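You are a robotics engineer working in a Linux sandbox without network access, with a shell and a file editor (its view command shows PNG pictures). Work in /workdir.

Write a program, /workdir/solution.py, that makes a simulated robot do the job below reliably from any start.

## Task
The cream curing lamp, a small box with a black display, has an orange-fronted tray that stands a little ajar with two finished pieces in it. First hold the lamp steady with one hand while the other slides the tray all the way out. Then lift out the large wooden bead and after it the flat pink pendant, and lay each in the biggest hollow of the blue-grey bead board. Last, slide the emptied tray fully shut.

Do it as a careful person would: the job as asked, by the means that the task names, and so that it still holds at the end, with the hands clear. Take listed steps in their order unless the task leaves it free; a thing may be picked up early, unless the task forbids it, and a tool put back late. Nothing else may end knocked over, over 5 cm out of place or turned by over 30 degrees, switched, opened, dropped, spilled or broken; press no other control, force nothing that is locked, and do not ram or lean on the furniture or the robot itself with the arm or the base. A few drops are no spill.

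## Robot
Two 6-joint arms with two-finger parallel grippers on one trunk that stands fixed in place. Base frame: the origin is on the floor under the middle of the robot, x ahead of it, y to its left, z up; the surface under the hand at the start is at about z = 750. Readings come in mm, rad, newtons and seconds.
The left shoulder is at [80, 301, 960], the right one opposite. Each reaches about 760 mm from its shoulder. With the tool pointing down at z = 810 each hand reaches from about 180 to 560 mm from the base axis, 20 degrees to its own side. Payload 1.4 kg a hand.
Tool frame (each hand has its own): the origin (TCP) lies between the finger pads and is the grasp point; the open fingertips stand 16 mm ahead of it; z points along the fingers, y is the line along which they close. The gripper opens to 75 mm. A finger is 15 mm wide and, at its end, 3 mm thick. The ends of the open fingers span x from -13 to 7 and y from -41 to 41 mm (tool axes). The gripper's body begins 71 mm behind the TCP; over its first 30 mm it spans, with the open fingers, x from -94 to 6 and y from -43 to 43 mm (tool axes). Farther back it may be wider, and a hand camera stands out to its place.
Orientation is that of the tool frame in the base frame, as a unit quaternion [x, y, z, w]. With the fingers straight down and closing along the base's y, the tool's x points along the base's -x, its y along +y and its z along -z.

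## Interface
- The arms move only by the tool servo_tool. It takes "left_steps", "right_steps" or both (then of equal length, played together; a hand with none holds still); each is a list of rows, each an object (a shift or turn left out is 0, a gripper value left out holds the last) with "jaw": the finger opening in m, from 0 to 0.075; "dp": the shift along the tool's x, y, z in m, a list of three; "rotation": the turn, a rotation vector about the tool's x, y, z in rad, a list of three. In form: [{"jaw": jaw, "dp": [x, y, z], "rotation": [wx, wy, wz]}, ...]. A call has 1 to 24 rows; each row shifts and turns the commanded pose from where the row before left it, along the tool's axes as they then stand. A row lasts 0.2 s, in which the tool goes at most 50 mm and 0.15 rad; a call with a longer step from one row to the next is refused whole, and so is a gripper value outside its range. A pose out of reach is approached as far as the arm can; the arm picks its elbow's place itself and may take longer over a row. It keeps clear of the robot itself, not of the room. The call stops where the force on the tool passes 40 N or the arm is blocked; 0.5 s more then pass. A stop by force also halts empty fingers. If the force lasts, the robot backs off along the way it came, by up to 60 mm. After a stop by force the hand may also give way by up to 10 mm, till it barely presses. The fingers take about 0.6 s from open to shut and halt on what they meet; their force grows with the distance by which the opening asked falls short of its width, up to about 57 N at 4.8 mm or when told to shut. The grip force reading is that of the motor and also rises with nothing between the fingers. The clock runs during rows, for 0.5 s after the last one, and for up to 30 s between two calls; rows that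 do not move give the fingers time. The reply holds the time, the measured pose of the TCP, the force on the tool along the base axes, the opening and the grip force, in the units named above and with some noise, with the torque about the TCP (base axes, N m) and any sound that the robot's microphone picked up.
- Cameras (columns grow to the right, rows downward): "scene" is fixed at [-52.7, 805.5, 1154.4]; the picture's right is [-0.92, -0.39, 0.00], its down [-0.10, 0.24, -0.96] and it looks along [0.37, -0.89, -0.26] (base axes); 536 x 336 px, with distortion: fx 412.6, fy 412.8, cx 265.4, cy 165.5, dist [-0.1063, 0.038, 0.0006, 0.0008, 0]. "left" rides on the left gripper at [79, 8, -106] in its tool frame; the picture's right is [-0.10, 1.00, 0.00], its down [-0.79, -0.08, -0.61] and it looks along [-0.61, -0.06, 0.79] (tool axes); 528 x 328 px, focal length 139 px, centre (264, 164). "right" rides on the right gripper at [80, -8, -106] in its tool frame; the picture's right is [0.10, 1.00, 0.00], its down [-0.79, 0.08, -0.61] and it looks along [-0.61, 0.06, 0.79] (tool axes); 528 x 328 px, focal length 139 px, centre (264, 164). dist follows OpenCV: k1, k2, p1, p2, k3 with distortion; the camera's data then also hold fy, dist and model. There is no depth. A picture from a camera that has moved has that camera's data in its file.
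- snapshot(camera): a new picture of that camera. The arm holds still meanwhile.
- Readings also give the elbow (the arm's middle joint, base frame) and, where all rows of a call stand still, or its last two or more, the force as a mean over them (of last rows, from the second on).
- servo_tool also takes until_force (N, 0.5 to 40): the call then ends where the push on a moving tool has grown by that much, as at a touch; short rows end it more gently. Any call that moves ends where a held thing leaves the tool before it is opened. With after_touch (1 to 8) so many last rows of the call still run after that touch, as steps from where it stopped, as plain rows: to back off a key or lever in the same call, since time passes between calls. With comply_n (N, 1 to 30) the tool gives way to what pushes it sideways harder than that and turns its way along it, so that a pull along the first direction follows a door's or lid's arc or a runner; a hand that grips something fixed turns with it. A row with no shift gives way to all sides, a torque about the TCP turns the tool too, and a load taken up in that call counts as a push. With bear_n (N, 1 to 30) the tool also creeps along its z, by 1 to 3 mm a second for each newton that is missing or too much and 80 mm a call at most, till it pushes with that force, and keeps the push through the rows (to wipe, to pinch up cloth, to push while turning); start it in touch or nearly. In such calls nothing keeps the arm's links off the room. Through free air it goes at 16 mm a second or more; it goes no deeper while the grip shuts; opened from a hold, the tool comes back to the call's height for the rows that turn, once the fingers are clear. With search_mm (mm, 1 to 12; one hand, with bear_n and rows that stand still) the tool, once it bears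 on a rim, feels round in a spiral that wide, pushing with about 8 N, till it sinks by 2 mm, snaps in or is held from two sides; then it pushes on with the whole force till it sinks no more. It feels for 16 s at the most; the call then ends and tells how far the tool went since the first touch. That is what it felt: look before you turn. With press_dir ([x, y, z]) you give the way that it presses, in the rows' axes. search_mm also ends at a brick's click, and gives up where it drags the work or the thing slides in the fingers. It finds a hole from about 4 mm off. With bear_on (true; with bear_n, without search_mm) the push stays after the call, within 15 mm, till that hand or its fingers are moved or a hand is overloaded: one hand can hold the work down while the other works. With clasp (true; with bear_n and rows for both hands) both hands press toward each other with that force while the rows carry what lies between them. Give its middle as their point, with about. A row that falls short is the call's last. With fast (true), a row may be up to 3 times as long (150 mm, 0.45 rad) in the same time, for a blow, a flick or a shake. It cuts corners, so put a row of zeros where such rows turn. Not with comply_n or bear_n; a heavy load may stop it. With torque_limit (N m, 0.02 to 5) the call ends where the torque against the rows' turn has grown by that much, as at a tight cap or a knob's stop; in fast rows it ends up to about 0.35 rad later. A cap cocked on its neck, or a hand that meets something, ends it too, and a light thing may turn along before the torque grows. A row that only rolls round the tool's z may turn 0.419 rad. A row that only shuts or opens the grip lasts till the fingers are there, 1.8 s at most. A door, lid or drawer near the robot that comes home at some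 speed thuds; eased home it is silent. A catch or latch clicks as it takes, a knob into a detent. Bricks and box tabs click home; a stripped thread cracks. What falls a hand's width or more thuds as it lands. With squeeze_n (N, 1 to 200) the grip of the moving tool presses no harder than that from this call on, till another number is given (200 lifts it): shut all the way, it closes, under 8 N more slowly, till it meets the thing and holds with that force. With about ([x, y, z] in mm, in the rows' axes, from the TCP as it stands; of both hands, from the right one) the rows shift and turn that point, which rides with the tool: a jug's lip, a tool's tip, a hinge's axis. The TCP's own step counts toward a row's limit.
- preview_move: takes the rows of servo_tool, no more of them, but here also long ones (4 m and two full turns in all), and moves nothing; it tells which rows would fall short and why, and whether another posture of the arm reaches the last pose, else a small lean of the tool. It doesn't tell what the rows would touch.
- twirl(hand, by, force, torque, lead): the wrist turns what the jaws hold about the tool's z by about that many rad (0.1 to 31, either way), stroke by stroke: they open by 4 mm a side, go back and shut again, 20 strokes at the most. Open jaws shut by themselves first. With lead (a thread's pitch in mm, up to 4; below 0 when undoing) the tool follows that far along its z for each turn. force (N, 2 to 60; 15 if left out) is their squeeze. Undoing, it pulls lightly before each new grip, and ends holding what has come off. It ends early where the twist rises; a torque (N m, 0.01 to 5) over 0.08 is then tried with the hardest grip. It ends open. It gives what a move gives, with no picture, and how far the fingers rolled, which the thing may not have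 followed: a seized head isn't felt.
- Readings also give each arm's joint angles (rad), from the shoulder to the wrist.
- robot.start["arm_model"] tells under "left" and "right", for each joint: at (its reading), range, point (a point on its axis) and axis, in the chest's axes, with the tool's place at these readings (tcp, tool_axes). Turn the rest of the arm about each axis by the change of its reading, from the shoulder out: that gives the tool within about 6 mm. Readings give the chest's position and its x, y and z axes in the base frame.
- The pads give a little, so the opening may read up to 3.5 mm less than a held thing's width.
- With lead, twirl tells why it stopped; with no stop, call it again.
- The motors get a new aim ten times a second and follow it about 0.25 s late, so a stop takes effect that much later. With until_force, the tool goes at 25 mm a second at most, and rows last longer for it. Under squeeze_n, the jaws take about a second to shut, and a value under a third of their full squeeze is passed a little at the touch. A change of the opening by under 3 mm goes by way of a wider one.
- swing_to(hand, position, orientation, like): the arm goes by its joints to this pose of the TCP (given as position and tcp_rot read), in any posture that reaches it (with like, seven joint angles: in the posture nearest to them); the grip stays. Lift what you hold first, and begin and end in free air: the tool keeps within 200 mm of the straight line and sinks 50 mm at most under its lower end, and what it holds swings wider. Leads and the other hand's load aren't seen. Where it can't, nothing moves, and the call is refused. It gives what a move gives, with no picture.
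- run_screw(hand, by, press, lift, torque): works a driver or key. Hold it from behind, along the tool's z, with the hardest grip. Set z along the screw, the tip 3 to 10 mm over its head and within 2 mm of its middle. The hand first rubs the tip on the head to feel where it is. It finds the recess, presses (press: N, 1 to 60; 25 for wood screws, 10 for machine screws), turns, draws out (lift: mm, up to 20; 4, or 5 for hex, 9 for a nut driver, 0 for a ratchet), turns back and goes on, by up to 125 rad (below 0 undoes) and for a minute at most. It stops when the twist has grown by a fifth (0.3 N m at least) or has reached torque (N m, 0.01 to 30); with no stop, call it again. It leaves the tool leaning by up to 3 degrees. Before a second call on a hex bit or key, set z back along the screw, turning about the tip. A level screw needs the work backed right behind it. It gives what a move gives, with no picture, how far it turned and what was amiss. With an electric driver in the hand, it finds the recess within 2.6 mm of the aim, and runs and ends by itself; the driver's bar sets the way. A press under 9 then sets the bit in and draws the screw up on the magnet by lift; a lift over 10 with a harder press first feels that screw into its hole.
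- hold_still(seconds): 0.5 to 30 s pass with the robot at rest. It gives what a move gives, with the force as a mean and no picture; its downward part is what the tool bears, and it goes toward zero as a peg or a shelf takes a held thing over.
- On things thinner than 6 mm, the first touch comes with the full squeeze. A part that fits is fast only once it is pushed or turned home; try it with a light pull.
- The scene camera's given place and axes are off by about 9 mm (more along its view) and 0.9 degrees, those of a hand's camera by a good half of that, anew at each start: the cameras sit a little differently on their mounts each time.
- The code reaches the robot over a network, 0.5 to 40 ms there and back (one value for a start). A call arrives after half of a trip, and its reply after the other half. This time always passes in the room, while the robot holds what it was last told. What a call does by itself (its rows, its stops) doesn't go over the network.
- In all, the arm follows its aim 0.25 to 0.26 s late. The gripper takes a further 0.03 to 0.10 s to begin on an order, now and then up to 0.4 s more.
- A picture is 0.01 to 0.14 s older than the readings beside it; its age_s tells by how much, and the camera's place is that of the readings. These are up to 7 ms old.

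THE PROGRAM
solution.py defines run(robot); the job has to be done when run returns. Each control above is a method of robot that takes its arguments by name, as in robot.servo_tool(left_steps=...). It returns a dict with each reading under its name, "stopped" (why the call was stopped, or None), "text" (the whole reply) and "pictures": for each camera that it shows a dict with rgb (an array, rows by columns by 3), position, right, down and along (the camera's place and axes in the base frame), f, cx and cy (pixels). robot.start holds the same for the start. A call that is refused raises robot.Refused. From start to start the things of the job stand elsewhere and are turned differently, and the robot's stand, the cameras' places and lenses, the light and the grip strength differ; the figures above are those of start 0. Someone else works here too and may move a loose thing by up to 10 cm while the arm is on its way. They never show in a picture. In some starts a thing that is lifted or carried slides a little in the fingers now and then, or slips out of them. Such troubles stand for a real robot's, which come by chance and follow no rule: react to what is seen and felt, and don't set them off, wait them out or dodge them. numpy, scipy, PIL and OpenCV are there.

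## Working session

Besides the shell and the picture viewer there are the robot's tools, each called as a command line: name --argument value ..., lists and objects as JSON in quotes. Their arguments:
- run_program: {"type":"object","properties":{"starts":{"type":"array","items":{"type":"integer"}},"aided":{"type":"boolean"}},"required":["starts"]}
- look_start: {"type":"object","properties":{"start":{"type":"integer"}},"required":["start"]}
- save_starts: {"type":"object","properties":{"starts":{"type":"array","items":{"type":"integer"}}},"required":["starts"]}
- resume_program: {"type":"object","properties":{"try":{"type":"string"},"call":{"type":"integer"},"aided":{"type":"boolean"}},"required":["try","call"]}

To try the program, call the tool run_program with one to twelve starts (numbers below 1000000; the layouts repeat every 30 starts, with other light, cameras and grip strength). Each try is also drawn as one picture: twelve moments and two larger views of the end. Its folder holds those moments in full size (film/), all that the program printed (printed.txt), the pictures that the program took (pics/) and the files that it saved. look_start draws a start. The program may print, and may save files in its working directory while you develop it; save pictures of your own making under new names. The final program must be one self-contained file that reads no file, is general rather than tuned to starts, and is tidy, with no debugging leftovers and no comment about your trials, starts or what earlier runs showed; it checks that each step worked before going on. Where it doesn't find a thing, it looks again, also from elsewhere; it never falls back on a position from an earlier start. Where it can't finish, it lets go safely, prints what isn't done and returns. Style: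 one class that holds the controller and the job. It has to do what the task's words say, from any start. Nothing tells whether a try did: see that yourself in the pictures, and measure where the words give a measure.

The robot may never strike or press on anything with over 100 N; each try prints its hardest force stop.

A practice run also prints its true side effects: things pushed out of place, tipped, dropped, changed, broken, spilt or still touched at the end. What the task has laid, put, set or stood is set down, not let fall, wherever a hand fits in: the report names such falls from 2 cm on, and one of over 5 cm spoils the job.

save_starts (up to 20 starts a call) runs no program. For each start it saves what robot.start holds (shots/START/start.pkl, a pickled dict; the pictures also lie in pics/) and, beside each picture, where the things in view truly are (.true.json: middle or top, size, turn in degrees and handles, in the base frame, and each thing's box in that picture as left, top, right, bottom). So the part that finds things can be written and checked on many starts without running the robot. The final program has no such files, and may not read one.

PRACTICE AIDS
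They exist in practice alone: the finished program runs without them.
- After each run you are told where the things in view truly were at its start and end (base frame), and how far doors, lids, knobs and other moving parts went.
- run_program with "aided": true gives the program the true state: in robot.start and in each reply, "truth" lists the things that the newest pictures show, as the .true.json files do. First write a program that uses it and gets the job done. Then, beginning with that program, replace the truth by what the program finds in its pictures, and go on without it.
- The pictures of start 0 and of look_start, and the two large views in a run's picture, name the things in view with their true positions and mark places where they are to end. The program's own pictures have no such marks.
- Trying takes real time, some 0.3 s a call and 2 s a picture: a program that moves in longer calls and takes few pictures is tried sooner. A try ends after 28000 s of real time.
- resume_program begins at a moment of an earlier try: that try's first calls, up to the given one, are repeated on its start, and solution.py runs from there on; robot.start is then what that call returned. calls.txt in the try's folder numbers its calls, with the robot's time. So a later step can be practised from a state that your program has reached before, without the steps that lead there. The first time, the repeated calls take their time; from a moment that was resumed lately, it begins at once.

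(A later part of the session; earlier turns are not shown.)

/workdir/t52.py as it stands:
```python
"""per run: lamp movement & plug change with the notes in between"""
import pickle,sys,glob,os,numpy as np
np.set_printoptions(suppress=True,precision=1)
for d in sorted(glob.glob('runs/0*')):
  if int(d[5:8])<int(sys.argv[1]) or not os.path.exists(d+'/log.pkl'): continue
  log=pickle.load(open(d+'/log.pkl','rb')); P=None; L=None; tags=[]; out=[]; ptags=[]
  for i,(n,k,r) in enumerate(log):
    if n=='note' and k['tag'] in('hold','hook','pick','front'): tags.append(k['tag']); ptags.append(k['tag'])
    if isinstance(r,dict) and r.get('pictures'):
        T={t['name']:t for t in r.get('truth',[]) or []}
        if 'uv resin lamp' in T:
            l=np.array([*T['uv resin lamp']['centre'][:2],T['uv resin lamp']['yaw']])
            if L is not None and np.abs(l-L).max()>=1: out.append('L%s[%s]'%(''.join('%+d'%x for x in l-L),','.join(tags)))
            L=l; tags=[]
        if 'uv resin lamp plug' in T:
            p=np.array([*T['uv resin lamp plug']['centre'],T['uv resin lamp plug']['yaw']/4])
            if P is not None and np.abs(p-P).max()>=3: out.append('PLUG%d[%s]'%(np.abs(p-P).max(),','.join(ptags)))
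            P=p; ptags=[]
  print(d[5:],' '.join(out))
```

run_program --starts '[151,153,154,156,157,158,159,162,165,168,177,173]' --aided true

```text
start 151: the program ran to its end; ended at 457 s after 226 calls; force stops 0; side effects: none; picture: runs/035_start151/film.png
truly, at the start (base frame, mm): uv resin lamp middle [409.0, 104.0, 790.0], turned 88.0 degrees; uv lamp tray middle [451.0, 103.0, 768.0], slid to 20.0 (shut 0.0, open 95.0); large wooden bead middle [450.0, 81.0, 771.0], turned 88.0 degrees; near bead board big well top [441.0, -141.0, 754.0], turned 81.0 degrees; resin pendant middle [446.0, 118.0, 766.0], turned 88.0 degrees; uv lamp start key middle [440.0, 143.0, 829.0], slid to -0.0 (shut 0.0, open 2.0); uv resin lamp plug middle [360.0, 6.0, 771.0], turned -90.0 degrees; near bead board middle [485.0, -148.0, 757.0], turned 81.0 degrees; uv resin lamp cord middle [306.0, 40.0, 778.0]; clear elastic spool middle [518.0, -54.0, 770.0], turned 81.0 degrees; white triangle scoop middle [512.0, -248.0, 770.0], turned -73.0 degrees; metal bangle middle [525.0, 210.0, 753.0], turned -90.0 degrees; hair claw jaw middle [526.0, -376.0, 767.0], turned to -0.0 degrees (shut 0.0, open 38.0); orange segment hair claw middle [527.0, -373.0, 757.0], turned -90.0 degrees; cotton drawstring pouch middle [535.0, -383.0, 752.0], its own corners [[474.0, -336.0, 756.0], [476.0, -434.0, 756.0], [587.0, -434.0, 750.0], [592.0, -345.0, 752.0]], 100% lying open; resin pendant middle [513.0, 304.0, 752.0], turned -60.0 degrees
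truly, at the end (base frame, mm): uv resin lamp middle [409.0, 104.0, 790.0], turned 88.0 degrees; uv lamp tray middle [431.0, 103.0, 768.0], slid to -0.0 (shut 0.0, open 95.0); large wooden bead middle [436.0, -163.0, 761.0], turned -16.0 degrees; near bead board big well top [441.0, -142.0, 754.0], turned 81.0 degrees; resin pendant middle [441.0, -122.0, 756.0], turned 74.0 degrees; lid middle [505.0, -525.0, 815.0], turned -90.0 degrees; jar of blue pony beads middle [505.0, -525.0, 784.0], turned -90.0 degrees; lid middle [505.0, -600.0, 815.0], turned -90.0 degrees; hair claw jaw middle [526.0, -376.0, 767.0], turned to -0.0 degrees (shut 0.0, open 38.0); resin pendant middle [523.0, 339.0, 752.0], turned -85.0 degrees; uv lamp start key middle [440.0, 143.0, 829.0], slid to -0.0 (shut 0.0, open 2.0); resin pendant middle [513.0, 304.0, 752.0], turned -60.0 degrees; orange segment hair claw middle [527.0, -373.0, 757.0], turned -90.0 degrees; cotton drawstring pouch middle [535.0, -383.0, 752.0], its own corners [[474.0, -336.0, 756.0], [476.0, -434.0, 756.0], [587.0, -434.0, 750.0], [592.0, -345.0, 752.0]], 100% lying open; jar of lilac round beads middle [505.0, -600.0, 784.0], turned -90.0 degrees; dial middle [510.0, 620.0, 798.0], turned to 0.0 degrees (shut 0.0, open 355.0)
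truly, parts that move: uv lamp tray slides from 0 (shut) to 95 (open) mm: 20 at the start, -0 to 95 on the way, -0 at the end; uv lamp start key slides from 0 (shut) to 2 (open) mm: -0 at the start, -0 to -0 on the way, -0 at the end; hair claw jaw turns from 0 (shut) to 38 (open) degrees: -0 at the start, -0 to -0 on the way, -0 at the end; dial turns from 0 (shut) to 355 (open) degrees: 0 at the start, 0 to 0 on the way, 0 at the end; cleaner start key slides from 0 (shut) to 2 (open) mm: -0 at the start, -0 to -0 on the way, -0 at the end; cleaner lid turns from 0 (shut) to 102 (open) degrees: -0 at the start, -0 to -0 on the way, -0 at the end
Trouble: the board was not seen clearly.
Trouble: the tray's front is out of reach.
The job is done.

start 153: the program ran to its end; ended at 348 s after 186 calls; force stops 0; side effects: none; picture: runs/035_start153/film.png
truly, at the start (base frame, mm): uv resin lamp middle [364.0, 181.0, 790.0], turned -177.0 degrees; uv lamp tray middle [362.0, 223.0, 768.0], slid to 20.0 (shut 0.0, open 95.0); large wooden bead middle [384.0, 223.0, 771.0], turned -178.0 degrees; near bead board big well top [557.0, -36.0, 754.0], turned -52.0 degrees; resin pendant middle [347.0, 217.0, 766.0], turned -178.0 degrees; uv lamp start key middle [322.0, 209.0, 829.0], slid to -0.0 (shut 0.0, open 2.0); white triangle scoop middle [431.0, -15.0, 770.0], turned 154.0 degrees; resin pendant middle [563.0, 404.0, 752.0], turned -60.0 degrees; resin pendant middle [573.0, 439.0, 752.0], turned -85.0 degrees; metal bangle middle [575.0, 310.0, 753.0], turned -90.0 degrees; uv resin lamp plug middle [467.0, 134.0, 780.0], turned -95.0 degrees; near bead board middle [522.0, -63.0, 757.0], turned -52.0 degrees; clear elastic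 spool middle [568.0, -152.0, 770.0], turned -53.0 degrees; cleaner start key middle [725.0, 308.0, 801.0], slid to -0.0 (shut 0.0, open 2.0); dial middle [560.0, 720.0, 798.0], turned to 0.0 degrees (shut 0.0, open 355.0); kitchen timer middle [560.0, 720.0, 767.0], turned -90.0 degrees
truly, at the end (base frame, mm): uv resin lamp middle [364.0, 181.0, 790.0], turned -177.0 degrees; uv lamp tray middle [363.0, 203.0, 768.0], slid to -0.0 (shut 0.0, open 95.0); large wooden bead middle [544.0, -23.0, 761.0], turned 1.0 degrees; near bead board big well top [557.0, -36.0, 754.0], turned -52.0 degrees; resin pendant middle [570.0, -56.0, 756.0], turned -144.0 degrees; uv lamp start key middle [323.0, 209.0, 829.0], slid to -0.0 (shut 0.0, open 2.0); lid middle [555.0, -425.0, 815.0], turned -90.0 degrees; lid middle [555.0, -500.0, 815.0], turned -90.0 degrees; jar of blue pony beads middle [555.0, -425.0, 784.0], turned -90.0 degrees; jar of lilac round beads middle [555.0, -500.0, 784.0], turned -90.0 degrees; resin pendant middle [563.0, 404.0, 752.0], turned -60.0 degrees; resin pendant middle [573.0, 439.0, 752.0], turned -85.0 degrees; metal bangle middle [575.0, 310.0, 753.0], turned -90.0 degrees; hair claw jaw middle [576.0, -276.0, 767.0], turned to -0.0 degrees (shut 0.0, open 38.0); orange segment hair claw middle [577.0, -273.0, 757.0], turned -90.0 degrees; cotton drawstring pouch middle [585.0, -283.0, 752.0], its own corners [[524.0, -236.0, 756.0], [526.0, -334.0, 756.0], [637.0, -334.0, 750.0], [642.0, -245.0, 752.0]], 100% lying open
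truly, parts that move: uv lamp tray slides from 0 (shut) to 95 (open) mm: 20 at the start, -0 to 95 on the way, -0 at the end; uv lamp start key slides from 0 (shut) to 2 (open) mm: -0 at the start, -0 to -0 on the way, -0 at the end; cleaner start key slides from 0 (shut) to 2 (open) mm: -0 at the start, -0 to -0 on the way, -0 at the end; dial turns from 0 (shut) to 355 (open) degrees: 0 at the start, 0 to 0 on the way, 0 at the end; hair claw jaw turns from 0 (shut) to 38 (open) degrees: -0 at the start, -0 to -0 on the way, -0 at the end; cleaner lid turns from 0 (shut) to 102 (open) degrees: -0 at the start, -0 to -0 on the way, -0 at the end; tweezer arm turns from 0 (shut) to 8 (open) degrees: -0 at the start, -0 to -0 on the way, -0 at the end
The job is done.

start 154: the program ran to its end; ended at 228 s after 118 calls; force stops 0; side effects: none; picture: runs/035_start154/film.png
truly, at the start (base frame, mm): uv resin lamp middle [346.0, -50.0, 790.0], turned -147.0 degrees; uv lamp tray middle [324.0, -14.0, 768.0], slid to 20.0 (shut 0.0, open 95.0); large wooden bead middle [342.0, -2.0, 771.0], turned -147.0 degrees; near bead board big well top [274.0, -318.0, 754.0], turned -2.0 degrees; resin pendant middle [314.0, -27.0, 766.0], turned -147.0 degrees; uv lamp start key middle [297.0, -46.0, 829.0], slid to -0.0 (shut 0.0, open 2.0); uv resin lamp cord middle [465.0, -81.0, 774.0]; clear elastic spool middle [370.0, -385.0, 770.0], turned -3.0 degrees; near bead board middle [272.0, -363.0, 757.0], turned -2.0 degrees; uv resin lamp plug middle [537.0, -84.0, 771.0], turned -136.0 degrees; metal bangle middle [555.0, -187.0, 753.0], turned -135.0 degrees; white triangle scoop middle [176.0, -402.0, 770.0], turned -156.0 degrees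; resin pendant middle [613.0, -112.0, 752.0], turned -105.0 degrees; cleaner start key middle [660.0, -295.0, 801.0], slid to -0.0 (shut 0.0, open 2.0); resin pendant middle [645.0, -95.0, 752.0], turned -130.0 degrees; cleaner lid middle [749.0, -325.0, 858.0], turned to -0.0 degrees (shut 0.0, open 102.0)
truly, at the end (base frame, mm): uv resin lamp middle [346.0, -49.0, 790.0], turned -147.0 degrees; uv lamp tray middle [335.0, -31.0, 768.0], slid to -0.0 (shut 0.0, open 95.0); large wooden bead middle [295.0, -319.0, 761.0], turned 172.0 degrees; near bead board big well top [274.0, -318.0, 754.0], turned -2.0 degrees; resin pendant middle [254.0, -314.0, 756.0], turned 17.0 degrees; white triangle scoop middle [176.0, -402.0, 770.0], turned -156.0 degrees; near bead board middle [272.0, -363.0, 757.0], turned -2.0 degrees; clear elastic spool middle [370.0, -385.0, 770.0], turned -3.0 degrees; hair claw jaw middle [142.0, -602.0, 767.0], turned to -0.0 degrees (shut 0.0, open 38.0); pouch drawstring middle [211.0, -611.0, 753.0]; orange segment hair claw middle [144.0, -601.0, 757.0], turned -135.0 degrees; cotton drawstring pouch middle [143.0, -614.0, 752.0], its own corners [[133.0, -537.0, 756.0], [65.0, -608.0, 756.0], [144.0, -687.0, 750.0], [211.0, -627.0, 752.0]], 100% lying open; pouch drawstring middle [124.0, -684.0, 752.0]; lid middle [21.0, -693.0, 815.0], turned -135.0 degrees; long steel tweezers middle [530.0, -602.0, 780.0], turned 2.0 degrees; brown bead strand middle [177.0, -743.0, 760.0]
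truly, parts that move: uv lamp tray slides from 0 (shut) to 95 (open) mm: 20 at the start, -0 to 95 on the way, -0 at the end; uv lamp start key slides from 0 (shut) to 2 (open) mm: -0 at the start, -0 to -0 on the way, -0 at the end; cleaner start key slides from 0 (shut) to 2 (open) mm: -0 at the start, -0 to -0 on the way, -0 at the end; cleaner lid turns from 0 (shut) to 102 (open) degrees: -0 at the start, -0 to -0 on the way, -0 at the end; tweezer arm turns from 0 (shut) to 8 (open) degrees: -0 at the start, -0 to -0 on the way, -0 at the end; hair claw jaw turns from 0 (shut) to 38 (open) degrees: -0 at the start, -0 to -0 on the way, -0 at the end
The job is done.

start 156: the program ran to its end; ended at 256 s after 137 calls; force stops 0; side effects: none; picture: runs/035_start156/film.png
truly, at the start (base frame, mm): uv resin lamp middle [383.0, 171.0, 790.0], turned -5.0 degrees; uv lamp tray middle [380.0, 129.0, 768.0], slid to 20.0 (shut 0.0, open 95.0); large wooden bead middle [358.0, 131.0, 771.0], turned -5.0 degrees; near bead board big well top [443.0, -68.0, 754.0], turned 23.0 degrees; resin pendant middle [395.0, 133.0, 766.0], turned -5.0 degrees; uv resin lamp plug middle [440.0, 320.0, 771.0], turned -90.0 degrees; uv resin lamp cord middle [346.0, 287.0, 769.0]; uv lamp start key middle [421.0, 138.0, 829.0], slid to -0.0 (shut 0.0, open 2.0); metal bangle middle [525.0, 260.0, 753.0], turned -90.0 degrees; resin pendant middle [513.0, 354.0, 752.0], turned -60.0 degrees; resin pendant middle [523.0, 389.0, 752.0], turned -85.0 degrees; white triangle scoop middle [391.0, -186.0, 770.0], turned -130.0 degrees; cleaner start key middle [675.0, 258.0, 801.0], slid to -0.0 (shut 0.0, open 2.0); near bead board middle [461.0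, -109.0, 757.0], turned 23.0 degrees; cleaner lid middle [759.0, 300.0, 858.0], turned to -0.0 degrees (shut 0.0, open 102.0); clear elastic spool middle [558.0, -87.0, 770.0], turned 23.0 degrees
truly, at the end (base frame, mm): uv resin lamp middle [383.0, 171.0, 790.0], turned -5.0 degrees; uv lamp tray middle [381.0, 149.0, 768.0], slid to -0.0 (shut 0.0, open 95.0); large wooden bead middle [417.0, -81.0, 761.0], turned 26.0 degrees; near bead board big well top [443.0, -68.0, 754.0], turned 23.0 degrees; resin pendant middle [462.0, -58.0, 756.0], turned -2.0 degrees; uv resin lamp cord middle [346.0, 287.0, 769.0]; uv resin lamp plug middle [440.0, 320.0, 771.0], turned -90.0 degrees; lid middle [505.0, -475.0, 815.0], turned -90.0 degrees; lid middle [505.0, -550.0, 815.0], turned -90.0 degrees; jar of blue pony beads middle [505.0, -475.0, 784.0], turned -90.0 degrees; white triangle scoop middle [391.0, -185.0, 770.0], turned -130.0 degrees; jar of lilac round beads middle [505.0, -550.0, 784.0], turned -90.0 degrees; resin pendant middle [513.0, 354.0, 752.0], turned -60.0 degrees; resin pendant middle [523.0, 389.0, 752.0], turned -85.0 degrees; uv lamp start key middle [421.0, 138.0, 829.0], slid to -0.0 (shut 0.0, open 2.0); hair claw jaw middle [526.0, -326.0, 767.0], turned to -0.0 degrees (shut 0.0, open 38.0)
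truly, parts that move: uv lamp tray slides from 0 (shut) to 95 (open) mm: 20 at the start, -0 to 95 on the way, -0 at the end; uv lamp start key slides from 0 (shut) to 2 (open) mm: -0 at the start, -0 to -0 on the way, -0 at the end; cleaner start key slides from 0 (shut) to 2 (open) mm: -0 at the start, -0 to -0 on the way, -0 at the end; cleaner lid turns from 0 (shut) to 102 (open) degrees: -0 at the start, -0 to -0 on the way, -0 at the end; dial turns from 0 (shut) to 355 (open) degrees: 0 at the start, 0 to 0 on the way, 0 at the end; hair claw jaw turns from 0 (shut) to 38 (open) degrees: -0 at the start, -0 to -0 on the way, -0 at the end
The job is done.

start 157: the program ran to its end; ended at 514 s after 255 calls; force stops 0; side effects: none; picture: runs/035_start157/film.png
truly, at the start (base frame, mm): uv resin lamp middle [556.0, 127.0, 790.0], turned -127.0 degrees; uv lamp tray middle [522.0, 152.0, 768.0], slid to 20.0 (shut 0.0, open 95.0); large wooden bead middle [535.0, 170.0, 771.0], turned -127.0 degrees; near bead board big well top [613.0, -147.0, 754.0], turned -135.0 degrees; resin pendant middle [517.0, 137.0, 766.0], turned -127.0 degrees; hair claw jaw middle [425.0, -249.0, 767.0], turned to -0.0 degrees (shut 0.0, open 38.0); clear elastic spool middle [500.0, -173.0, 770.0], turned -135.0 degrees; orange segment hair claw middle [427.0, -248.0, 757.0], turned -135.0 degrees; uv lamp start key middle [508.0, 113.0, 829.0], slid to -0.0 (shut 0.0, open 2.0); cotton drawstring pouch middle [426.0, -260.0, 752.0], its own corners [[416.0, -184.0, 756.0], [348.0, -255.0, 756.0], [427.0, -333.0, 750.0], [493.0, -274.0, 752.0]], 100% lying open; lid middle [304.0, -339.0, 815.0], turned -135.0 degrees; jar of blue pony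 beads middle [304.0, -339.0, 784.0], turned -135.0 degrees; near bead board middle [582.0, -116.0, 757.0], turned -135.0 degrees; pouch drawstring middle [407.0, -331.0, 752.0]; lid middle [251.0, -392.0, 815.0], turned -135.0 degrees; jar of lilac round beads middle [251.0, -392.0, 784.0], turned -135.0 degrees
truly, at the end (base frame, mm): uv resin lamp middle [556.0, 127.0, 790.0], turned -127.0 degrees; uv lamp tray middle [538.0, 140.0, 768.0], slid to -0.0 (shut 0.0, open 95.0); large wooden bead middle [588.0, -169.0, 761.0], turned 63.0 degrees; near bead board big well top [613.0, -147.0, 754.0], turned -135.0 degrees; resin pendant middle [625.0, -135.0, 756.0], turned -119.0 degrees; lid middle [251.0, -392.0, 815.0], turned -135.0 degrees; lid middle [304.0, -339.0, 815.0], turned -135.0 degrees; jar of lilac round beads middle [251.0, -392.0, 784.0], turned -135.0 degrees; jar of blue pony beads middle [304.0, -339.0, 784.0], turned -135.0 degrees; teaspoon middle [318.0, -410.0, 757.0], turned -131.0 degrees; kitchen scale middle [184.0, -559.0, 759.0], turned -135.0 degrees; kitchen scale tare button middle [84.0, -537.0, 769.0], slid to -0.0 (shut 0.0, open 2.0); pouch drawstring middle [407.0, -331.0, 752.0]; lid middle [368.0, -658.0, 815.0], turned -135.0 degrees; jade bead strand middle [431.0, -545.0, 760.0]; ash pearl box middle [478.0, -494.0, 769.0], turned -134.0 degrees
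truly, parts that move: uv lamp tray slides from 0 (shut) to 95 (open) mm: 20 at the start, -0 to 95 on the way, -0 at the end; hair claw jaw turns from 0 (shut) to 38 (open) degrees: -0 at the start, -0 to -0 on the way, -0 at the end; uv lamp start key slides from 0 (shut) to 2 (open) mm: -0 at the start, -0 to -0 on the way, -0 at the end; cleaner start key slides from 0 (shut) to 2 (open) mm: -0 at the start, -0 to -0 on the way, -0 at the end; tweezer arm turns from 0 (shut) to 8 (open) degrees: -0 at the start, -0 to -0 on the way, -0 at the end; press ram slides from -1 (shut) to 19 (open) mm: 0 at the start, 0 to 0 on the way, 0 at the end; press lever turns from 0 (shut) to 76 (open) degrees: -0 at the start, -0 to -0 on the way, -0 at the end; kitchen scale tare button slides from 0 (shut) to 2 (open) mm: -0 at the start, -0 to -0 on the way, -0 at the end
Trouble: the bead is no longer where it was.
Trouble: the fingers missed the pendant.
The job is done.

start 158: the program ran to its end; ended at 292 s after 153 calls; force stops 0; side effects: none; picture: runs/035_start158/film.png
truly, at the start (base frame, mm): uv resin lamp middle [358.0, 205.0, 794.0], turned 9.0 degrees; uv lamp tray middle [364.0, 165.0, 769.0], slid to 21.0 (shut 0.0, open 95.0); near bead board big well top [471.0, -116.0, 754.0], turned 95.0 degrees; resin pendant middle [381.0, 157.0, 766.0], turned 10.0 degrees; uv lamp start key middle [402.0, 179.0, 831.0], slid to -0.0 (shut 0.0, open 2.0); uv resin lamp cord middle [367.0, 282.0, 761.0]; uv resin lamp plug middle [440.0, 318.0, 771.0], turned -91.0 degrees; metal bangle middle [525.0, 260.0, 753.0], turned -90.0 degrees; resin pendant middle [513.0, 354.0, 752.0], turned -60.0 degrees; resin pendant middle [523.0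, 389.0, 752.0], turned -85.0 degrees; clear elastic spool middle [525.0, -13.0, 770.0], turned 95.0 degrees; near bead board middle [516.0, -112.0, 757.0], turned 95.0 degrees; white triangle scoop middle [567.0, -202.0, 770.0], turned -59.0 degrees; cleaner start key middle [675.0, 258.0, 801.0], slid to -0.0 (shut 0.0, open 2.0); hair claw jaw middle [526.0, -326.0, 767.0], turned to -0.0 degrees (shut 0.0, open 38.0); orange segment hair claw middle [527.0, -323.0, 757.0], turned -90.0 degrees
truly, at the end (base frame, mm): uv resin lamp middle [357.0, 205.0, 793.0], turned 10.0 degrees; uv lamp tray middle [361.0, 185.0, 770.0], slid to 0.0 (shut 0.0, open 95.0); large wooden bead middle [472.0, -137.0, 761.0], turned -63.0 degrees; near bead board big well top [471.0, -116.0, 754.0], turned 95.0 degrees; resin pendant middle [473.0, -94.0, 756.0], turned -53.0 degrees; uv resin lamp cord middle [366.0, 283.0, 761.0]; uv resin lamp plug middle [440.0, 318.0, 771.0], turned -92.0 degrees; lid middle [505.0, -475.0, 815.0], turned -90.0 degrees; uv lamp start key middle [402.0, 180.0, 830.0], slid to -0.0 (shut 0.0, open 2.0); lid middle [505.0, -550.0, 815.0], turned -90.0 degrees; jar of blue pony beads middle [505.0, -475.0, 784.0], turned -90.0 degrees; resin pendant middle [513.0, 354.0, 752.0], turned -60.0 degrees; resin pendant middle [523.0, 389.0, 752.0], turned -85.0 degrees; jar of lilac round beads middle [505.0, -550.0, 784.0], turned -90.0 degrees; hair claw jaw middle [526.0, -326.0, 767.0], turned to -0.0 degrees (shut 0.0, open 38.0); orange segment hair claw middle [527.0, -323.0, 757.0], turned -90.0 degrees
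truly, parts that move: uv lamp tray slides from 0 (shut) to 95 (open) mm: 21 at the start, -0 to 95 on the way, 0 at the end; uv lamp start key slides from 0 (shut) to 2 (open) mm: -0 at the start, -0 to -0 on the way, -0 at the end; cleaner start key slides from 0 (shut) to 2 (open) mm: -0 at the start, -0 to -0 on the way, -0 at the end; hair claw jaw turns from 0 (shut) to 38 (open) degrees: -0 at the start, -0 to -0 on the way, -0 at the end; dial turns from 0 (shut) to 355 (open) degrees: 0 at the start, 0 to 0 on the way, 0 at the end; tweezer arm turns from 0 (shut) to 8 (open) degrees: -0 at the start, -0 to -0 on the way, -0 at the end; cleaner lid turns from 0 (shut) to 102 (open) degrees: -0 at the start, -0 to -0 on the way, -0 at the end
The job is done.

start 159: the program ran to its end; ended at 230 s after 130 calls; force stops 0; side effects: none; picture: runs/035_start159/film.png
truly, at the start (base frame, mm): uv resin lamp middle [294.0, 137.0, 790.0], turned -5.0 degrees; uv lamp tray middle [290.0, 95.0, 768.0], slid to 20.1 (shut 0.0, open 95.0); large wooden bead middle [268.0, 96.0, 771.0], turned -4.0 degrees; near bead board big well top [439.0, -104.0, 754.0], turned 14.0 degrees; resin pendant middle [306.0, 99.0, 766.0], turned -4.0 degrees; uv lamp start key middle [331.0, 103.0, 829.0], slid to -0.0 (shut 0.0, open 2.0); white triangle scoop middle [369.0, -211.0, 770.0], turned -140.0 degrees; uv resin lamp cord middle [324.0, 265.0, 761.0]; near bead board middle [450.0, -147.0, 757.0], turned 14.0 degrees; uv resin lamp plug middle [434.0, 316.0, 771.0], turned -91.0 degrees; clear elastic spool middle [550.0, -141.0, 770.0], turned 14.0 degrees; metal bangle middle [525.0, 260.0, 753.0], turned -90.0 degrees; hair claw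 jaw middle [526.0, -326.0, 767.0], turned to -0.0 degrees (shut 0.0, open 38.0); resin pendant middle [513.0, 354.0, 752.0], turned -60.0 degrees; orange segment hair claw middle [527.0, -323.0, 757.0], turned -90.0 degrees; cotton drawstring pouch middle [535.0, -333.0, 752.0], its own corners [[474.0, -286.0, 756.0], [476.0, -384.0, 756.0], [587.0, -384.0, 750.0], [592.0, -295.0, 752.0]], 100% lying open
truly, at the end (base frame, mm): uv resin lamp middle [294.0, 136.0, 790.0], turned -5.0 degrees; uv lamp tray middle [292.0, 115.0, 768.0], slid to -0.0 (shut 0.0, open 95.0); large wooden bead middle [407.0, -113.0, 761.0], turned -61.0 degrees; near bead board big well top [439.0, -104.0, 754.0], turned 14.0 degrees; resin pendant middle [466.0, -97.0, 756.0], turned -51.0 degrees; uv resin lamp cord middle [324.0, 265.0, 761.0]; uv resin lamp plug middle [434.0, 316.0, 771.0], turned -91.0 degrees; lid middle [505.0, -475.0, 815.0], turned -90.0 degrees; white triangle scoop middle [369.0, -211.0, 770.0], turned -140.0 degrees; lid middle [505.0, -550.0, 815.0], turned -90.0 degrees; jar of blue pony beads middle [505.0, -475.0, 784.0], turned -90.0 degrees; jar of lilac round beads middle [505.0, -550.0, 784.0], turned -90.0 degrees; resin pendant middle [513.0, 354.0, 752.0], turned -60.0 degrees; resin pendant middle [523.0, 389.0, 752.0], turned -85.0 degrees; uv lamp start key middle [331.0, 103.0, 829.0], slid to -0.0 (shut 0.0, open 2.0); hair claw jaw middle [526.0, -326.0, 767.0], turned to -0.0 degrees (shut 0.0, open 38.0)
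truly, parts that move: uv lamp tray slides from 0 (shut) to 95 (open) mm: 20.1 at the start, -0 to 95 on the way, -0 at the end; uv lamp start key slides from 0 (shut) to 2 (open) mm: -0 at the start, -0 to -0 on the way, -0 at the end; hair claw jaw turns from 0 (shut) to 38 (open) degrees: -0 at the start, -0 to -0 on the way, -0 at the end; dial turns from 0 (shut) to 355 (open) degrees: 0 at the start, 0 to 0 on the way, 0 at the end; cleaner start key slides from 0 (shut) to 2 (open) mm: -0 at the start, -0 to -0 on the way, -0 at the end
The job is done.

start 162: the program ran to its end; ended at 472 s after 247 calls; force stops 0; side effects: none; picture: runs/035_start162/film.png
truly, at the start (base frame, mm): uv resin lamp middle [586.0, 95.0, 790.0], turned -151.0 degrees; uv lamp tray middle [566.0, 132.0, 768.0], slid to 20.0 (shut 0.0, open 95.0); large wooden bead middle [585.0, 143.0, 771.0], turned -151.0 degrees; near bead board big well top [573.0, -206.0, 754.0], turned -39.0 degrees; resin pendant middle [555.0, 121.0, 766.0], turned -151.0 degrees; uv lamp start key middle [537.0, 103.0, 829.0], slid to -0.0 (shut 0.0, open 2.0); white triangle scoop middle [445.0, -213.0, 770.0], turned 167.0 degrees; near bead board middle [544.0, -240.0, 757.0], turned -39.0 degrees; hair claw jaw middle [425.0, -390.0, 767.0], turned to -0.0 degrees (shut 0.0, open 38.0); orange segment hair claw middle [427.0, -389.0, 757.0], turned -135.0 degrees; cotton drawstring pouch middle [426.0, -402.0, 752.0], its own corners [[416.0, -325.0, 756.0], [348.0, -396.0, 756.0], [427.0, -475.0, 750.0], [493.0, -415.0, 752.0]], 100% lying open; lid middle [304.0, -481.0, 815.0], turned -135.0 degrees
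truly, at the end (base frame, mm): uv resin lamp middle [586.0, 96.0, 790.0], turned -151.0 degrees; uv lamp tray middle [576.0, 115.0, 768.0], slid to -0.0 (shut 0.0, open 95.0); large wooden bead middle [555.0, -193.0, 761.0], turned 117.0 degrees; near bead board big well top [573.0, -206.0, 754.0], turned -39.0 degrees; resin pendant middle [579.0, -221.0, 756.0], turned 142.0 degrees; lid middle [304.0, -481.0, 815.0], turned -135.0 degrees; lid middle [251.0, -534.0, 815.0], turned -135.0 degrees; jar of blue pony beads middle [304.0, -481.0, 784.0], turned -135.0 degrees; jar of lilac round beads middle [251.0, -534.0, 784.0], turned -135.0 degrees; teaspoon middle [318.0, -552.0, 757.0], turned -131.0 degrees; hair claw jaw middle [425.0, -390.0, 767.0], turned to -0.0 degrees (shut 0.0, open 38.0); cotton drawstring pouch middle [426.0, -402.0, 752.0], its own corners [[416.0, -325.0, 756.0], [348.0, -396.0, 756.0], [427.0, -475.0, 750.0], [493.0, -415.0, 752.0]], 100% lying open; orange segment hair claw middle [427.0, -389.0, 757.0], turned -135.0 degrees; pouch drawstring middle [494.0, -399.0, 753.0]; kitchen scale middle [184.0, -700.0, 759.0], turned -135.0 degrees; white triangle scoop middle [445.0, -213.0, 770.0], turned 167.0 degrees
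truly, parts that move: uv lamp tray slides from 0 (shut) to 95 (open) mm: 20 at the start, -0 to 95 on the way, -0 at the end; uv lamp start key slides from 0 (shut) to 2 (open) mm: -0 at the start, -0 to -0 on the way, -0 at the end; hair claw jaw turns from 0 (shut) to 38 (open) degrees: -0 at the start, -0 to -0 on the way, -0 at the end; tweezer arm turns from 0 (shut) to 8 (open) degrees: -0 at the start, -0 to -0 on the way, -0 at the end; cleaner start key slides from 0 (shut) to 2 (open) mm: -0 at the start, -0 to -0 on the way, -0 at the end
The job is done.

start 165: the program ran to its end; ended at 304 s after 165 calls; force stops 0; side effects: none; picture: runs/035_start165/film.png
truly, at the start (base frame, mm): uv resin lamp middle [288.0, 51.0, 790.0], turned 173.0 degrees; uv lamp tray middle [293.0, 93.0, 768.0], slid to 20.1 (shut 0.0, open 95.0); large wooden bead middle [315.0, 90.0, 771.0], turned 172.0 degrees; near bead board big well top [457.0, -191.0, 754.0], turned -173.0 degrees; resin pendant middle [278.0, 89.0, 766.0], turned 172.0 degrees; clear elastic spool middle [352.0, -140.0, 770.0], turned -173.0 degrees; uv resin lamp plug middle [382.0, -6.0, 778.0], turned -103.0 degrees; uv resin lamp cord middle [359.0, -25.0, 763.0]; uv lamp start key middle [252.0, 86.0, 829.0], slid to -0.0 (shut 0.0, open 2.0); metal bangle middle [525.0, 260.0, 753.0], turned -90.0 degrees; resin pendant middle [513.0, 354.0, 752.0], turned -60.0 degrees; near bead board middle [452.0, -146.0, 757.0], turned -173.0 degrees; resin pendant middle [523.0, 389.0, 752.0], turned -85.0 degrees; white triangle scoop middle [540.0, -92.0, 770.0], turned 33.0 degrees; cleaner start key middle [675.0, 258.0, 801.0], slid to -0.0 (shut 0.0, open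 2.0); hair claw jaw middle [526.0, -326.0, 767.0], turned to -0.0 degrees (shut 0.0, open 38.0)
truly, at the end (base frame, mm): uv resin lamp middle [288.0, 51.0, 790.0], turned 173.0 degrees; uv lamp tray middle [291.0, 72.0, 768.0], slid to -0.0 (shut 0.0, open 95.0); large wooden bead middle [424.0, -196.0, 761.0], turned 150.0 degrees; near bead board big well top [457.0, -191.0, 754.0], turned -173.0 degrees; resin pendant middle [483.0, -186.0, 756.0], turned 83.0 degrees; lid middle [505.0, -475.0, 815.0], turned -90.0 degrees; lid middle [505.0, -550.0, 815.0], turned -90.0 degrees; jar of blue pony beads middle [505.0, -475.0, 784.0], turned -90.0 degrees; resin pendant middle [513.0, 354.0, 752.0], turned -60.0 degrees; resin pendant middle [523.0, 389.0, 752.0], turned -85.0 degrees; jar of lilac round beads middle [505.0, -550.0, 784.0], turned -90.0 degrees; uv lamp start key middle [252.0, 85.0, 829.0], slid to -0.0 (shut 0.0, open 2.0); hair claw jaw middle [526.0, -326.0, 767.0], turned to -0.0 degrees (shut 0.0, open 38.0); clear elastic spool middle [352.0, -140.0, 770.0], turned -173.0 degrees; orange segment hair claw middle [527.0, -323.0, 757.0], turned -90.0 degrees; cotton drawstring pouch middle [535.0, -333.0, 752.0], its own corners [[474.0, -286.0, 756.0], [476.0, -384.0, 756.0], [587.0, -384.0, 750.0], [592.0, -295.0, 752.0]], 100% lying open
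truly, parts that move: uv lamp tray slides from 0 (shut) to 95 (open) mm: 20.1 at the start, -0 to 95 on the way, -0 at the end; uv lamp start key slides from 0 (shut) to 2 (open) mm: -0 at the start, -0 to -0 on the way, -0 at the end; cleaner start key slides from 0 (shut) to 2 (open) mm: -0 at the start, -0 to -0 on the way, -0 at the end; hair claw jaw turns from 0 (shut) to 38 (open) degrees: -0 at the start, -0 to -0 on the way, -0 at the end; dial turns from 0 (shut) to 355 (open) degrees: 0 at the start, 0 to 0 on the way, 0 at the end
Trouble: the right hand does not settle at its goal.
The job is done.

start 168: the program ran to its end; ended at 317 s after 151 calls; force stops 0; side effects: none; picture: runs/035_start168/film.png
truly, at the start (base frame, mm): uv resin lamp middle [570.0, 93.0, 790.0], turned -77.0 degrees; uv lamp tray middle [529.0, 84.0, 768.0], slid to 20.0 (shut 0.0, open 95.0); large wooden bead middle [524.0, 106.0, 771.0], turned -77.0 degrees; near bead board big well top [412.0, -178.0, 754.0], turned 72.0 degrees; resin pendant middle [537.0, 71.0, 766.0], turned -77.0 degrees; clear elastic spool middle [503.0, -104.0, 770.0], turned 71.0 degrees; near bead board middle [455.0, -192.0, 757.0], turned 72.0 degrees; white triangle scoop middle [466.0, -294.0, 770.0], turned -82.0 degrees; hair claw jaw middle [354.0, -390.0, 767.0], turned to -0.0 degrees (shut 0.0, open 38.0); orange segment hair claw middle [356.0, -389.0, 757.0], turned -135.0 degrees; cotton drawstring pouch middle [355.0, -402.0, 752.0], its own corners [[345.0, -325.0, 756.0], [277.0, -396.0, 756.0], [356.0, -475.0, 750.0], [423.0, -415.0, 752.0]], 100% lying open; pouch drawstring middle [423.0, -399.0, 753.0]; uv resin lamp cord middle [664.0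, 180.0, 769.0]; lid middle [233.0, -481.0, 815.0], turned -135.0 degrees; pouch drawstring middle [336.0, -472.0, 752.0]; jar of blue pony beads middle [233.0, -481.0, 784.0], turned -135.0 degrees
truly, at the end (base frame, mm): uv resin lamp middle [570.0, 93.0, 790.0], turned -77.0 degrees; uv lamp tray middle [549.0, 89.0, 768.0], slid to 0.0 (shut 0.0, open 95.0); large wooden bead middle [414.0, -154.0, 761.0], turned -51.0 degrees; near bead board big well top [412.0, -178.0, 754.0], turned 72.0 degrees; resin pendant middle [407.0, -199.0, 756.0], turned -93.0 degrees; lid middle [233.0, -481.0, 815.0], turned -135.0 degrees; lid middle [180.0, -534.0, 815.0], turned -135.0 degrees; jar of blue pony beads middle [233.0, -481.0, 784.0], turned -135.0 degrees; jar of lilac round beads middle [180.0, -534.0, 784.0], turned -135.0 degrees; hair claw jaw middle [354.0, -390.0, 767.0], turned to -0.0 degrees (shut 0.0, open 38.0); pouch drawstring middle [336.0, -472.0, 752.0]; cotton drawstring pouch middle [355.0, -402.0, 752.0], its own corners [[345.0, -325.0, 756.0], [277.0, -396.0, 756.0], [356.0, -475.0, 750.0], [423.0, -415.0, 752.0]], 100% lying open; orange segment hair claw middle [356.0, -389.0, 757.0], turned -135.0 degrees; teaspoon middle [247.0, -552.0, 757.0], turned -131.0 degrees; white triangle scoop middle [466.0, -294.0, 770.0], turned -82.0 degrees; ash pearl box middle [407.0, -636.0, 769.0], turned -134.0 degrees
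truly, parts that move: uv lamp tray slides from 0 (shut) to 95 (open) mm: 20 at the start, -0 to 95 on the way, 0 at the end; hair claw jaw turns from 0 (shut) to 38 (open) degrees: -0 at the start, -0 to -0 on the way, -0 at the end; cleaner start key slides from 0 (shut) to 2 (open) mm: -0 at the start, -0 to -0 on the way, -0 at the end; uv lamp start key slides from 0 (shut) to 2 (open) mm: -0 at the start, -0 to -0 on the way, -0 at the end
The job is done.

start 177: the program ran to its end; ended at 270 s after 137 calls; force stops 0; side effects: none; picture: runs/035_start177/film.png
truly, at the start (base frame, mm): uv resin lamp middle [322.0, -11.0, 790.0], turned 153.0 degrees; uv lamp tray middle [341.0, 27.0, 768.0], slid to 20.0 (shut 0.0, open 95.0); large wooden bead middle [361.0, 17.0, 771.0], turned 153.0 degrees; near bead board big well top [274.0, -395.0, 754.0], turned -180.0 degrees; resin pendant middle [325.0, 29.0, 766.0], turned 153.0 degrees; uv lamp start key middle [300.0, 34.0, 829.0], slid to -0.0 (shut 0.0, open 2.0); uv resin lamp plug middle [281.0, -137.0, 771.0], turned -134.0 degrees; uv resin lamp cord middle [303.0, -133.0, 770.0]; white triangle scoop middle [368.0, -307.0, 770.0], turned 26.0 degrees; near bead board middle [274.0, -350.0, 757.0], turned -180.0 degrees; clear elastic spool middle [175.0, -332.0, 770.0], turned 180.0 degrees; metal bangle middle [555.0, -117.0, 753.0], turned -135.0 degrees; resin pendant middle [613.0, -41.0, 752.0], turned -105.0 degrees; cleaner start key middle [660.0, -224.0, 801.0], slid to -0.0 (shut 0.0, open 2.0); resin pendant middle [645.0, -24.0, 752.0], turned -130.0 degrees
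truly, at the end (base frame, mm): uv resin lamp middle [322.0, -11.0, 790.0], turned 153.0 degrees; uv lamp tray middle [332.0, 9.0, 768.0], slid to -0.0 (shut 0.0, open 95.0); large wooden bead middle [293.0, -395.0, 761.0], turned 129.0 degrees; near bead board big well top [274.0, -395.0, 754.0], turned -180.0 degrees; resin pendant middle [249.0, -398.0, 756.0], turned 139.0 degrees; near bead board middle [274.0, -350.0, 757.0], turned -180.0 degrees; clear elastic spool middle [175.0, -332.0, 770.0], turned 180.0 degrees; pouch drawstring middle [211.0, -540.0, 753.0]; white triangle scoop middle [368.0, -307.0, 770.0], turned 26.0 degrees; hair claw jaw middle [142.0, -532.0, 767.0], turned to -0.0 degrees (shut 0.0, open 38.0); orange segment hair claw middle [144.0, -530.0, 757.0], turned -135.0 degrees; cotton drawstring pouch middle [143.0, -543.0, 752.0], its own corners [[133.0, -467.0, 756.0], [65.0, -538.0, 756.0], [144.0, -616.0, 750.0], [211.0, -556.0, 752.0]], 100% lying open; pouch drawstring middle [124.0, -614.0, 752.0]; uv resin lamp plug middle [281.0, -137.0, 771.0], turned -134.0 degrees; long steel tweezers middle [530.0, -531.0, 780.0], turned 2.0 degrees; brown bead strand middle [177.0, -673.0, 760.0]
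truly, parts that move: uv lamp tray slides from 0 (shut) to 95 (open) mm: 20 at the start, -0 to 95 on the way, -0 at the end; uv lamp start key slides from 0 (shut) to 2 (open) mm: -0 at the start, -0 to -0 on the way, -0 at the end; cleaner start key slides from 0 (shut) to 2 (open) mm: -0 at the start, -0 to -0 on the way, -0 at the end; hair claw jaw turns from 0 (shut) to 38 (open) degrees: -0 at the start, -0 to -0 on the way, -0 at the end; tweezer arm turns from 0 (shut) to 8 (open) degrees: -0 at the start, -0 to -0 on the way, -0 at the end; cleaner lid turns from 0 (shut) to 102 (open) degrees: -0 at the start, -0 to -0 on the way, -0 at the end; dial turns from 0 (shut) to 355 (open) degrees: 0 at the start, 0 to 0 on the way, 0 at the end
The job is done.

start 173: the program ran to its end; ended at 266 s after 136 calls; force stops 0; side effects: none; picture: runs/035_start173/film.png
truly, at the start (base frame, mm): uv resin lamp middle [273.0, -35.0, 790.0], turned 118.0 degrees; uv lamp tray middle [310.0, -15.0, 768.0], slid to 20.0 (shut 0.0, open 95.0); large wooden bead middle [320.0, -35.0, 771.0], turned 118.0 degrees; near bead board big well top [218.0, -365.0, 754.0], turned -35.0 degrees; resin pendant middle [298.0, -5.0, 766.0], turned 118.0 degrees; uv lamp start key middle [280.0, 14.0, 829.0], slid to -0.0 (shut 0.0, open 2.0); uv resin lamp plug middle [194.0, -149.0, 771.0], turned -134.0 degrees; uv resin lamp cord middle [214.0, -148.0, 770.0]; clear elastic spool middle [263.0, -472.0, 770.0], turned -35.0 degrees; near bead board middle [192.0, -402.0, 757.0], turned -35.0 degrees; metal bangle middle [520.0, -152.0, 753.0], turned -135.0 degrees; cleaner start key middle [624.0, -260.0, 801.0], slid to -0.0 (shut 0.0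, open 2.0); long steel tweezers middle [495.0, -566.0, 780.0], turned 2.0 degrees; pouch drawstring middle [176.0, -576.0, 753.0]; tweezer arm middle [494.0, -577.0, 780.0], turned to -0.0 degrees (shut 0.0, open 8.0); resin pendant middle [578.0, -76.0, 752.0], turned -105.0 degrees
truly, at the end (base frame, mm): uv resin lamp middle [273.0, -35.0, 790.0], turned 118.0 degrees; uv lamp tray middle [292.0, -25.0, 768.0], slid to -0.0 (shut 0.0, open 95.0); large wooden bead middle [240.0, -380.0, 761.0], turned -47.0 degrees; near bead board big well top [218.0, -365.0, 754.0], turned -34.0 degrees; resin pendant middle [198.0, -355.0, 756.0], turned 96.0 degrees; clear elastic spool middle [263.0, -472.0, 770.0], turned -35.0 degrees; near bead board middle [192.0, -402.0, 757.0], turned -34.0 degrees; pouch drawstring middle [176.0, -576.0, 753.0]; hair claw jaw middle [107.0, -567.0, 767.0], turned to -0.0 degrees (shut 0.0, open 38.0); orange segment hair claw middle [109.0, -566.0, 757.0], turned -135.0 degrees; cotton drawstring pouch middle [108.0, -579.0, 752.0], its own corners [[98.0, -502.0, 756.0], [30.0, -573.0, 756.0], [108.0, -652.0, 750.0], [175.0, -592.0, 752.0]], 100% lying open; long steel tweezers middle [495.0, -566.0, 780.0], turned 2.0 degrees; tweezer arm middle [494.0, -577.0, 780.0], turned to -0.0 degrees (shut 0.0, open 8.0); pine bead tray middle [484.0, -574.0, 763.0], turned -135.0 degrees; uv resin lamp cord middle [211.0, -144.0, 770.0]; uv resin lamp plug middle [192.0, -140.0, 771.0], turned -131.0 degrees
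truly, parts that move: uv lamp tray slides from 0 (shut) to 95 (open) mm: 20 at the start, -0 to 95 on the way, -0 at the end; uv lamp start key slides from 0 (shut) to 2 (open) mm: -0 at the start, -0 to -0 on the way, -0 at the end; cleaner start key slides from 0 (shut) to 2 (open) mm: -0 at the start, -0 to -0 on the way, -0 at the end; tweezer arm turns from 0 (shut) to 8 (open) degrees: -0 at the start, -0 to -0 on the way, -0 at the end; hair claw jaw turns from 0 (shut) to 38 (open) degrees: -0 at the start, -0 to -0 on the way, -0 at the end; cleaner lid turns from 0 (shut) to 102 (open) degrees: -0 at the start, -0 to -0 on the way, -0 at the end; dial turns from 0 (shut) to 355 (open) degrees: 0 at the start, 0 to 0 on the way, 0 at the end
The job is done.
```

```bash
cd /workdir && rm -rf src_bak6 && cp -r src src_bak6 && ls runs | tail -3 && echo "--151" && awk '/not seen clearly/{exit} {print}' runs/035_start151/dev.txt | cut -c1-130 | tail -22; grep -B6 -A12 "out of reach\.$" runs/035_start151/dev.txt | grep "shut plan\|>>>\|lamp" | cut -c1-140; grep -h "shut plan" runs/017_start1/dev.txt
```

```text
035_start168
035_start173
035_start177
--151
[0 t0] see scene lamp OK 0.97/85/0.86/d0 trav 20.4 20.0
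[1 t0] see right lamp -- 0.18/15/-0.18/d9 trav None 20.0
[2 t0] see left lamp OK 0.24/16/-0.24/d0 0.67/58/0.92/d4 trav 21.2 20.0
[3 t0] see scene board -- 0.30/29/0.05/d0
[4 t0] see right board OK 0.77/67/0.53/d0
[5 t0] see left board -- 0.68/47/0.40/d5
[12 t12] see right board -- 0.66/69/0.50/d7
[17 t22] see right board -- 0.56/59/0.36/d3
[20 t27] see right board -- 0.62/65/0.39/d3
[24 t34] see right board -- 0.54/56/0.40/d0
[28 t39] see right board -- 0.38/40/0.07/d0
[31 t43] see right board OK 0.77/81/0.48/d0
[35 t50] see right board -- 0.63/59/0.45/d6
[291 t394] see left lamp OK 0.91/80/0.93/d8 trav 96.1 95.0
[292 t394] shut plan 12.7 left [44.8 37.8  3.   0.5 -0.1  0.3  0.3]
[292 t394] shut plan 25.4 right [-48.   36.8   0.1   0.5  -0.1   0.2  -0.2]
>>> Trouble: the tray's front is out of reach.
[295 t399] see left lamp OK 0.97/83/0.94/d2 trav 95.6 95.0
[296 t399] shut plan 10.3 left [48.  41.2 -1.5  0.  -0.5  0.3 -0.2]
[296 t399] shut plan 16.6 right [-40.   30.   -1.7   0.2   0.4   0.3   0.3]
[299 t407] see left lamp -- 0.00/0/0.00/d0 trav None 95.0
[301 t407] see scene lamp OK 0.89/79/0.91/d4 trav 95.6 95.0
[305 t416] front left miss(lamp axes) [-0.4  0.2  2.7] F [-1.1 -0.5  0.8] slant 40.6 w 0.0
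[309 t425] leaned left miss(lamp axes) [ 0.2  0.1 -1. ] F [ 1.2 -6.5 -1.7] slant 25.9 w 0.0
[315 t435] see left lamp OK 0.93/81/0.94/d3 trav -0.1 -0.0
[320 t448] see right lamp -- 0.75/3/0.00/d1 trav None -0.0
[174 t229] shut plan 11.6 left [48.  44.7 -3.1  0.4 -0.2  0.3  0.3]
[174 t229] shut plan 13.6 right [-48.   40.6  -1.7   0.1   0.5   0.3   0.3]
```

```bash
cd /workdir && echo "--165"; grep -B7 -A3 "does not settle" runs/035_start165/dev.txt | sed "s/ \['.*//" | cut -c1-150; echo "--157"; grep -B5 -A1 "no longer\|missed" runs/035_start157/dev.txt | sed "s/miss(lamp axes)/m/" | cut -c1-190; python3 t52.py 35
```

```text
--165
[130 t160] carry right 1.0 0.8 0.3 []
[135 t172] see right lamp OK 0.85/68/0.95/d4 trav 97.4 94.6
[136 t172] piece right pendant tray [  14.1 -118.    14. ] loop 90.0 err [-5.3  9.9  0.8] 1
[137 t172] steady left 191.6 [ 8.6 12.7 94.7] 0.4
[139 t174] see right lamp OK 0.85/68/0.96/d2 trav 97.6 94.6
[143 t178] see right lamp OK 0.79/63/0.95/d3 trav 96.5 94.6
[144 t178] piece right pendant tray [  13.8 -121.    14. ] loop 30.0 err [-4.9 12.9  1.1] 1
>>> Trouble: the right hand does not settle at its goal.
[158 t198] see right lamp OK 0.92/81/0.87/d9 trav 94.6 94.6
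[159 t198] see right board -- 0.30/3/0.00/d6
[160 t198] piece right bead -- []
--157
[130 t187] piece left pendant -- []
[131 t187] piece left bead table [307.2  13.5   0. ] loop None err [-8.8  0.5 -7. ] 1 ['0.38 -0.06 1.09 1.00 0.00 0.20 0.62']
[132 t187] carry right 0.5 0.3 0.4 []
[135 t197] piece right bead table [311.   15.3   0. ] loop None err [-5.   2.3 -7. ] 1 ['0.38 -0.03 1.08 1.00 0.00 0.18 0.24']
[138 t200] piece right bead -- []
>>> Trouble: the bead is no longer where it was.
[144 t210] see right lamp -- 0.77/8/0.00/d3 trav None 94.9
--
[221 t298] see left lamp -- 0.60/26/0.00/d2g trav None 94.9
[222 t298] piece left pendant tray [  13.5 -113.9   14. ] loop 250.0 err [-11.6  11.   -0.4] 1 ['0.29 0.00 0.92 1.00 0.00 0.26 0.05']
[227 t306] lower left m [ 0.5 -1.7 -1.5] F [ 1.1 -0.5  1.2] slant 17.2 w 43.7
[229 t306] pick left m [ 1.6 -2.2 -2.7] F [-0.7  1.   0. ] slant 17.2 w 43.7
[231 t310] gripped left m [ 0.9 -2.5 -2.7] F [ 0.9 -2.5 -0. ] slant 17.2 w 0.0
>>> Trouble: the fingers missed the pendant.
[239 t326] see left lamp OK 0.95/83/0.93/d4 trav 91.9 92.0
035_start151 
035_start153 
035_start154 L+0+1+0[]
035_start156 
035_start157 
035_start158 L-1+1+1[hold] L+0-1+0[hook]
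035_start159 L+0-1+0[pick]
035_start162 L+0+1+0[hook]
035_start165 
035_start168 
035_start173 PLUG9[hook]
035_start177 
```

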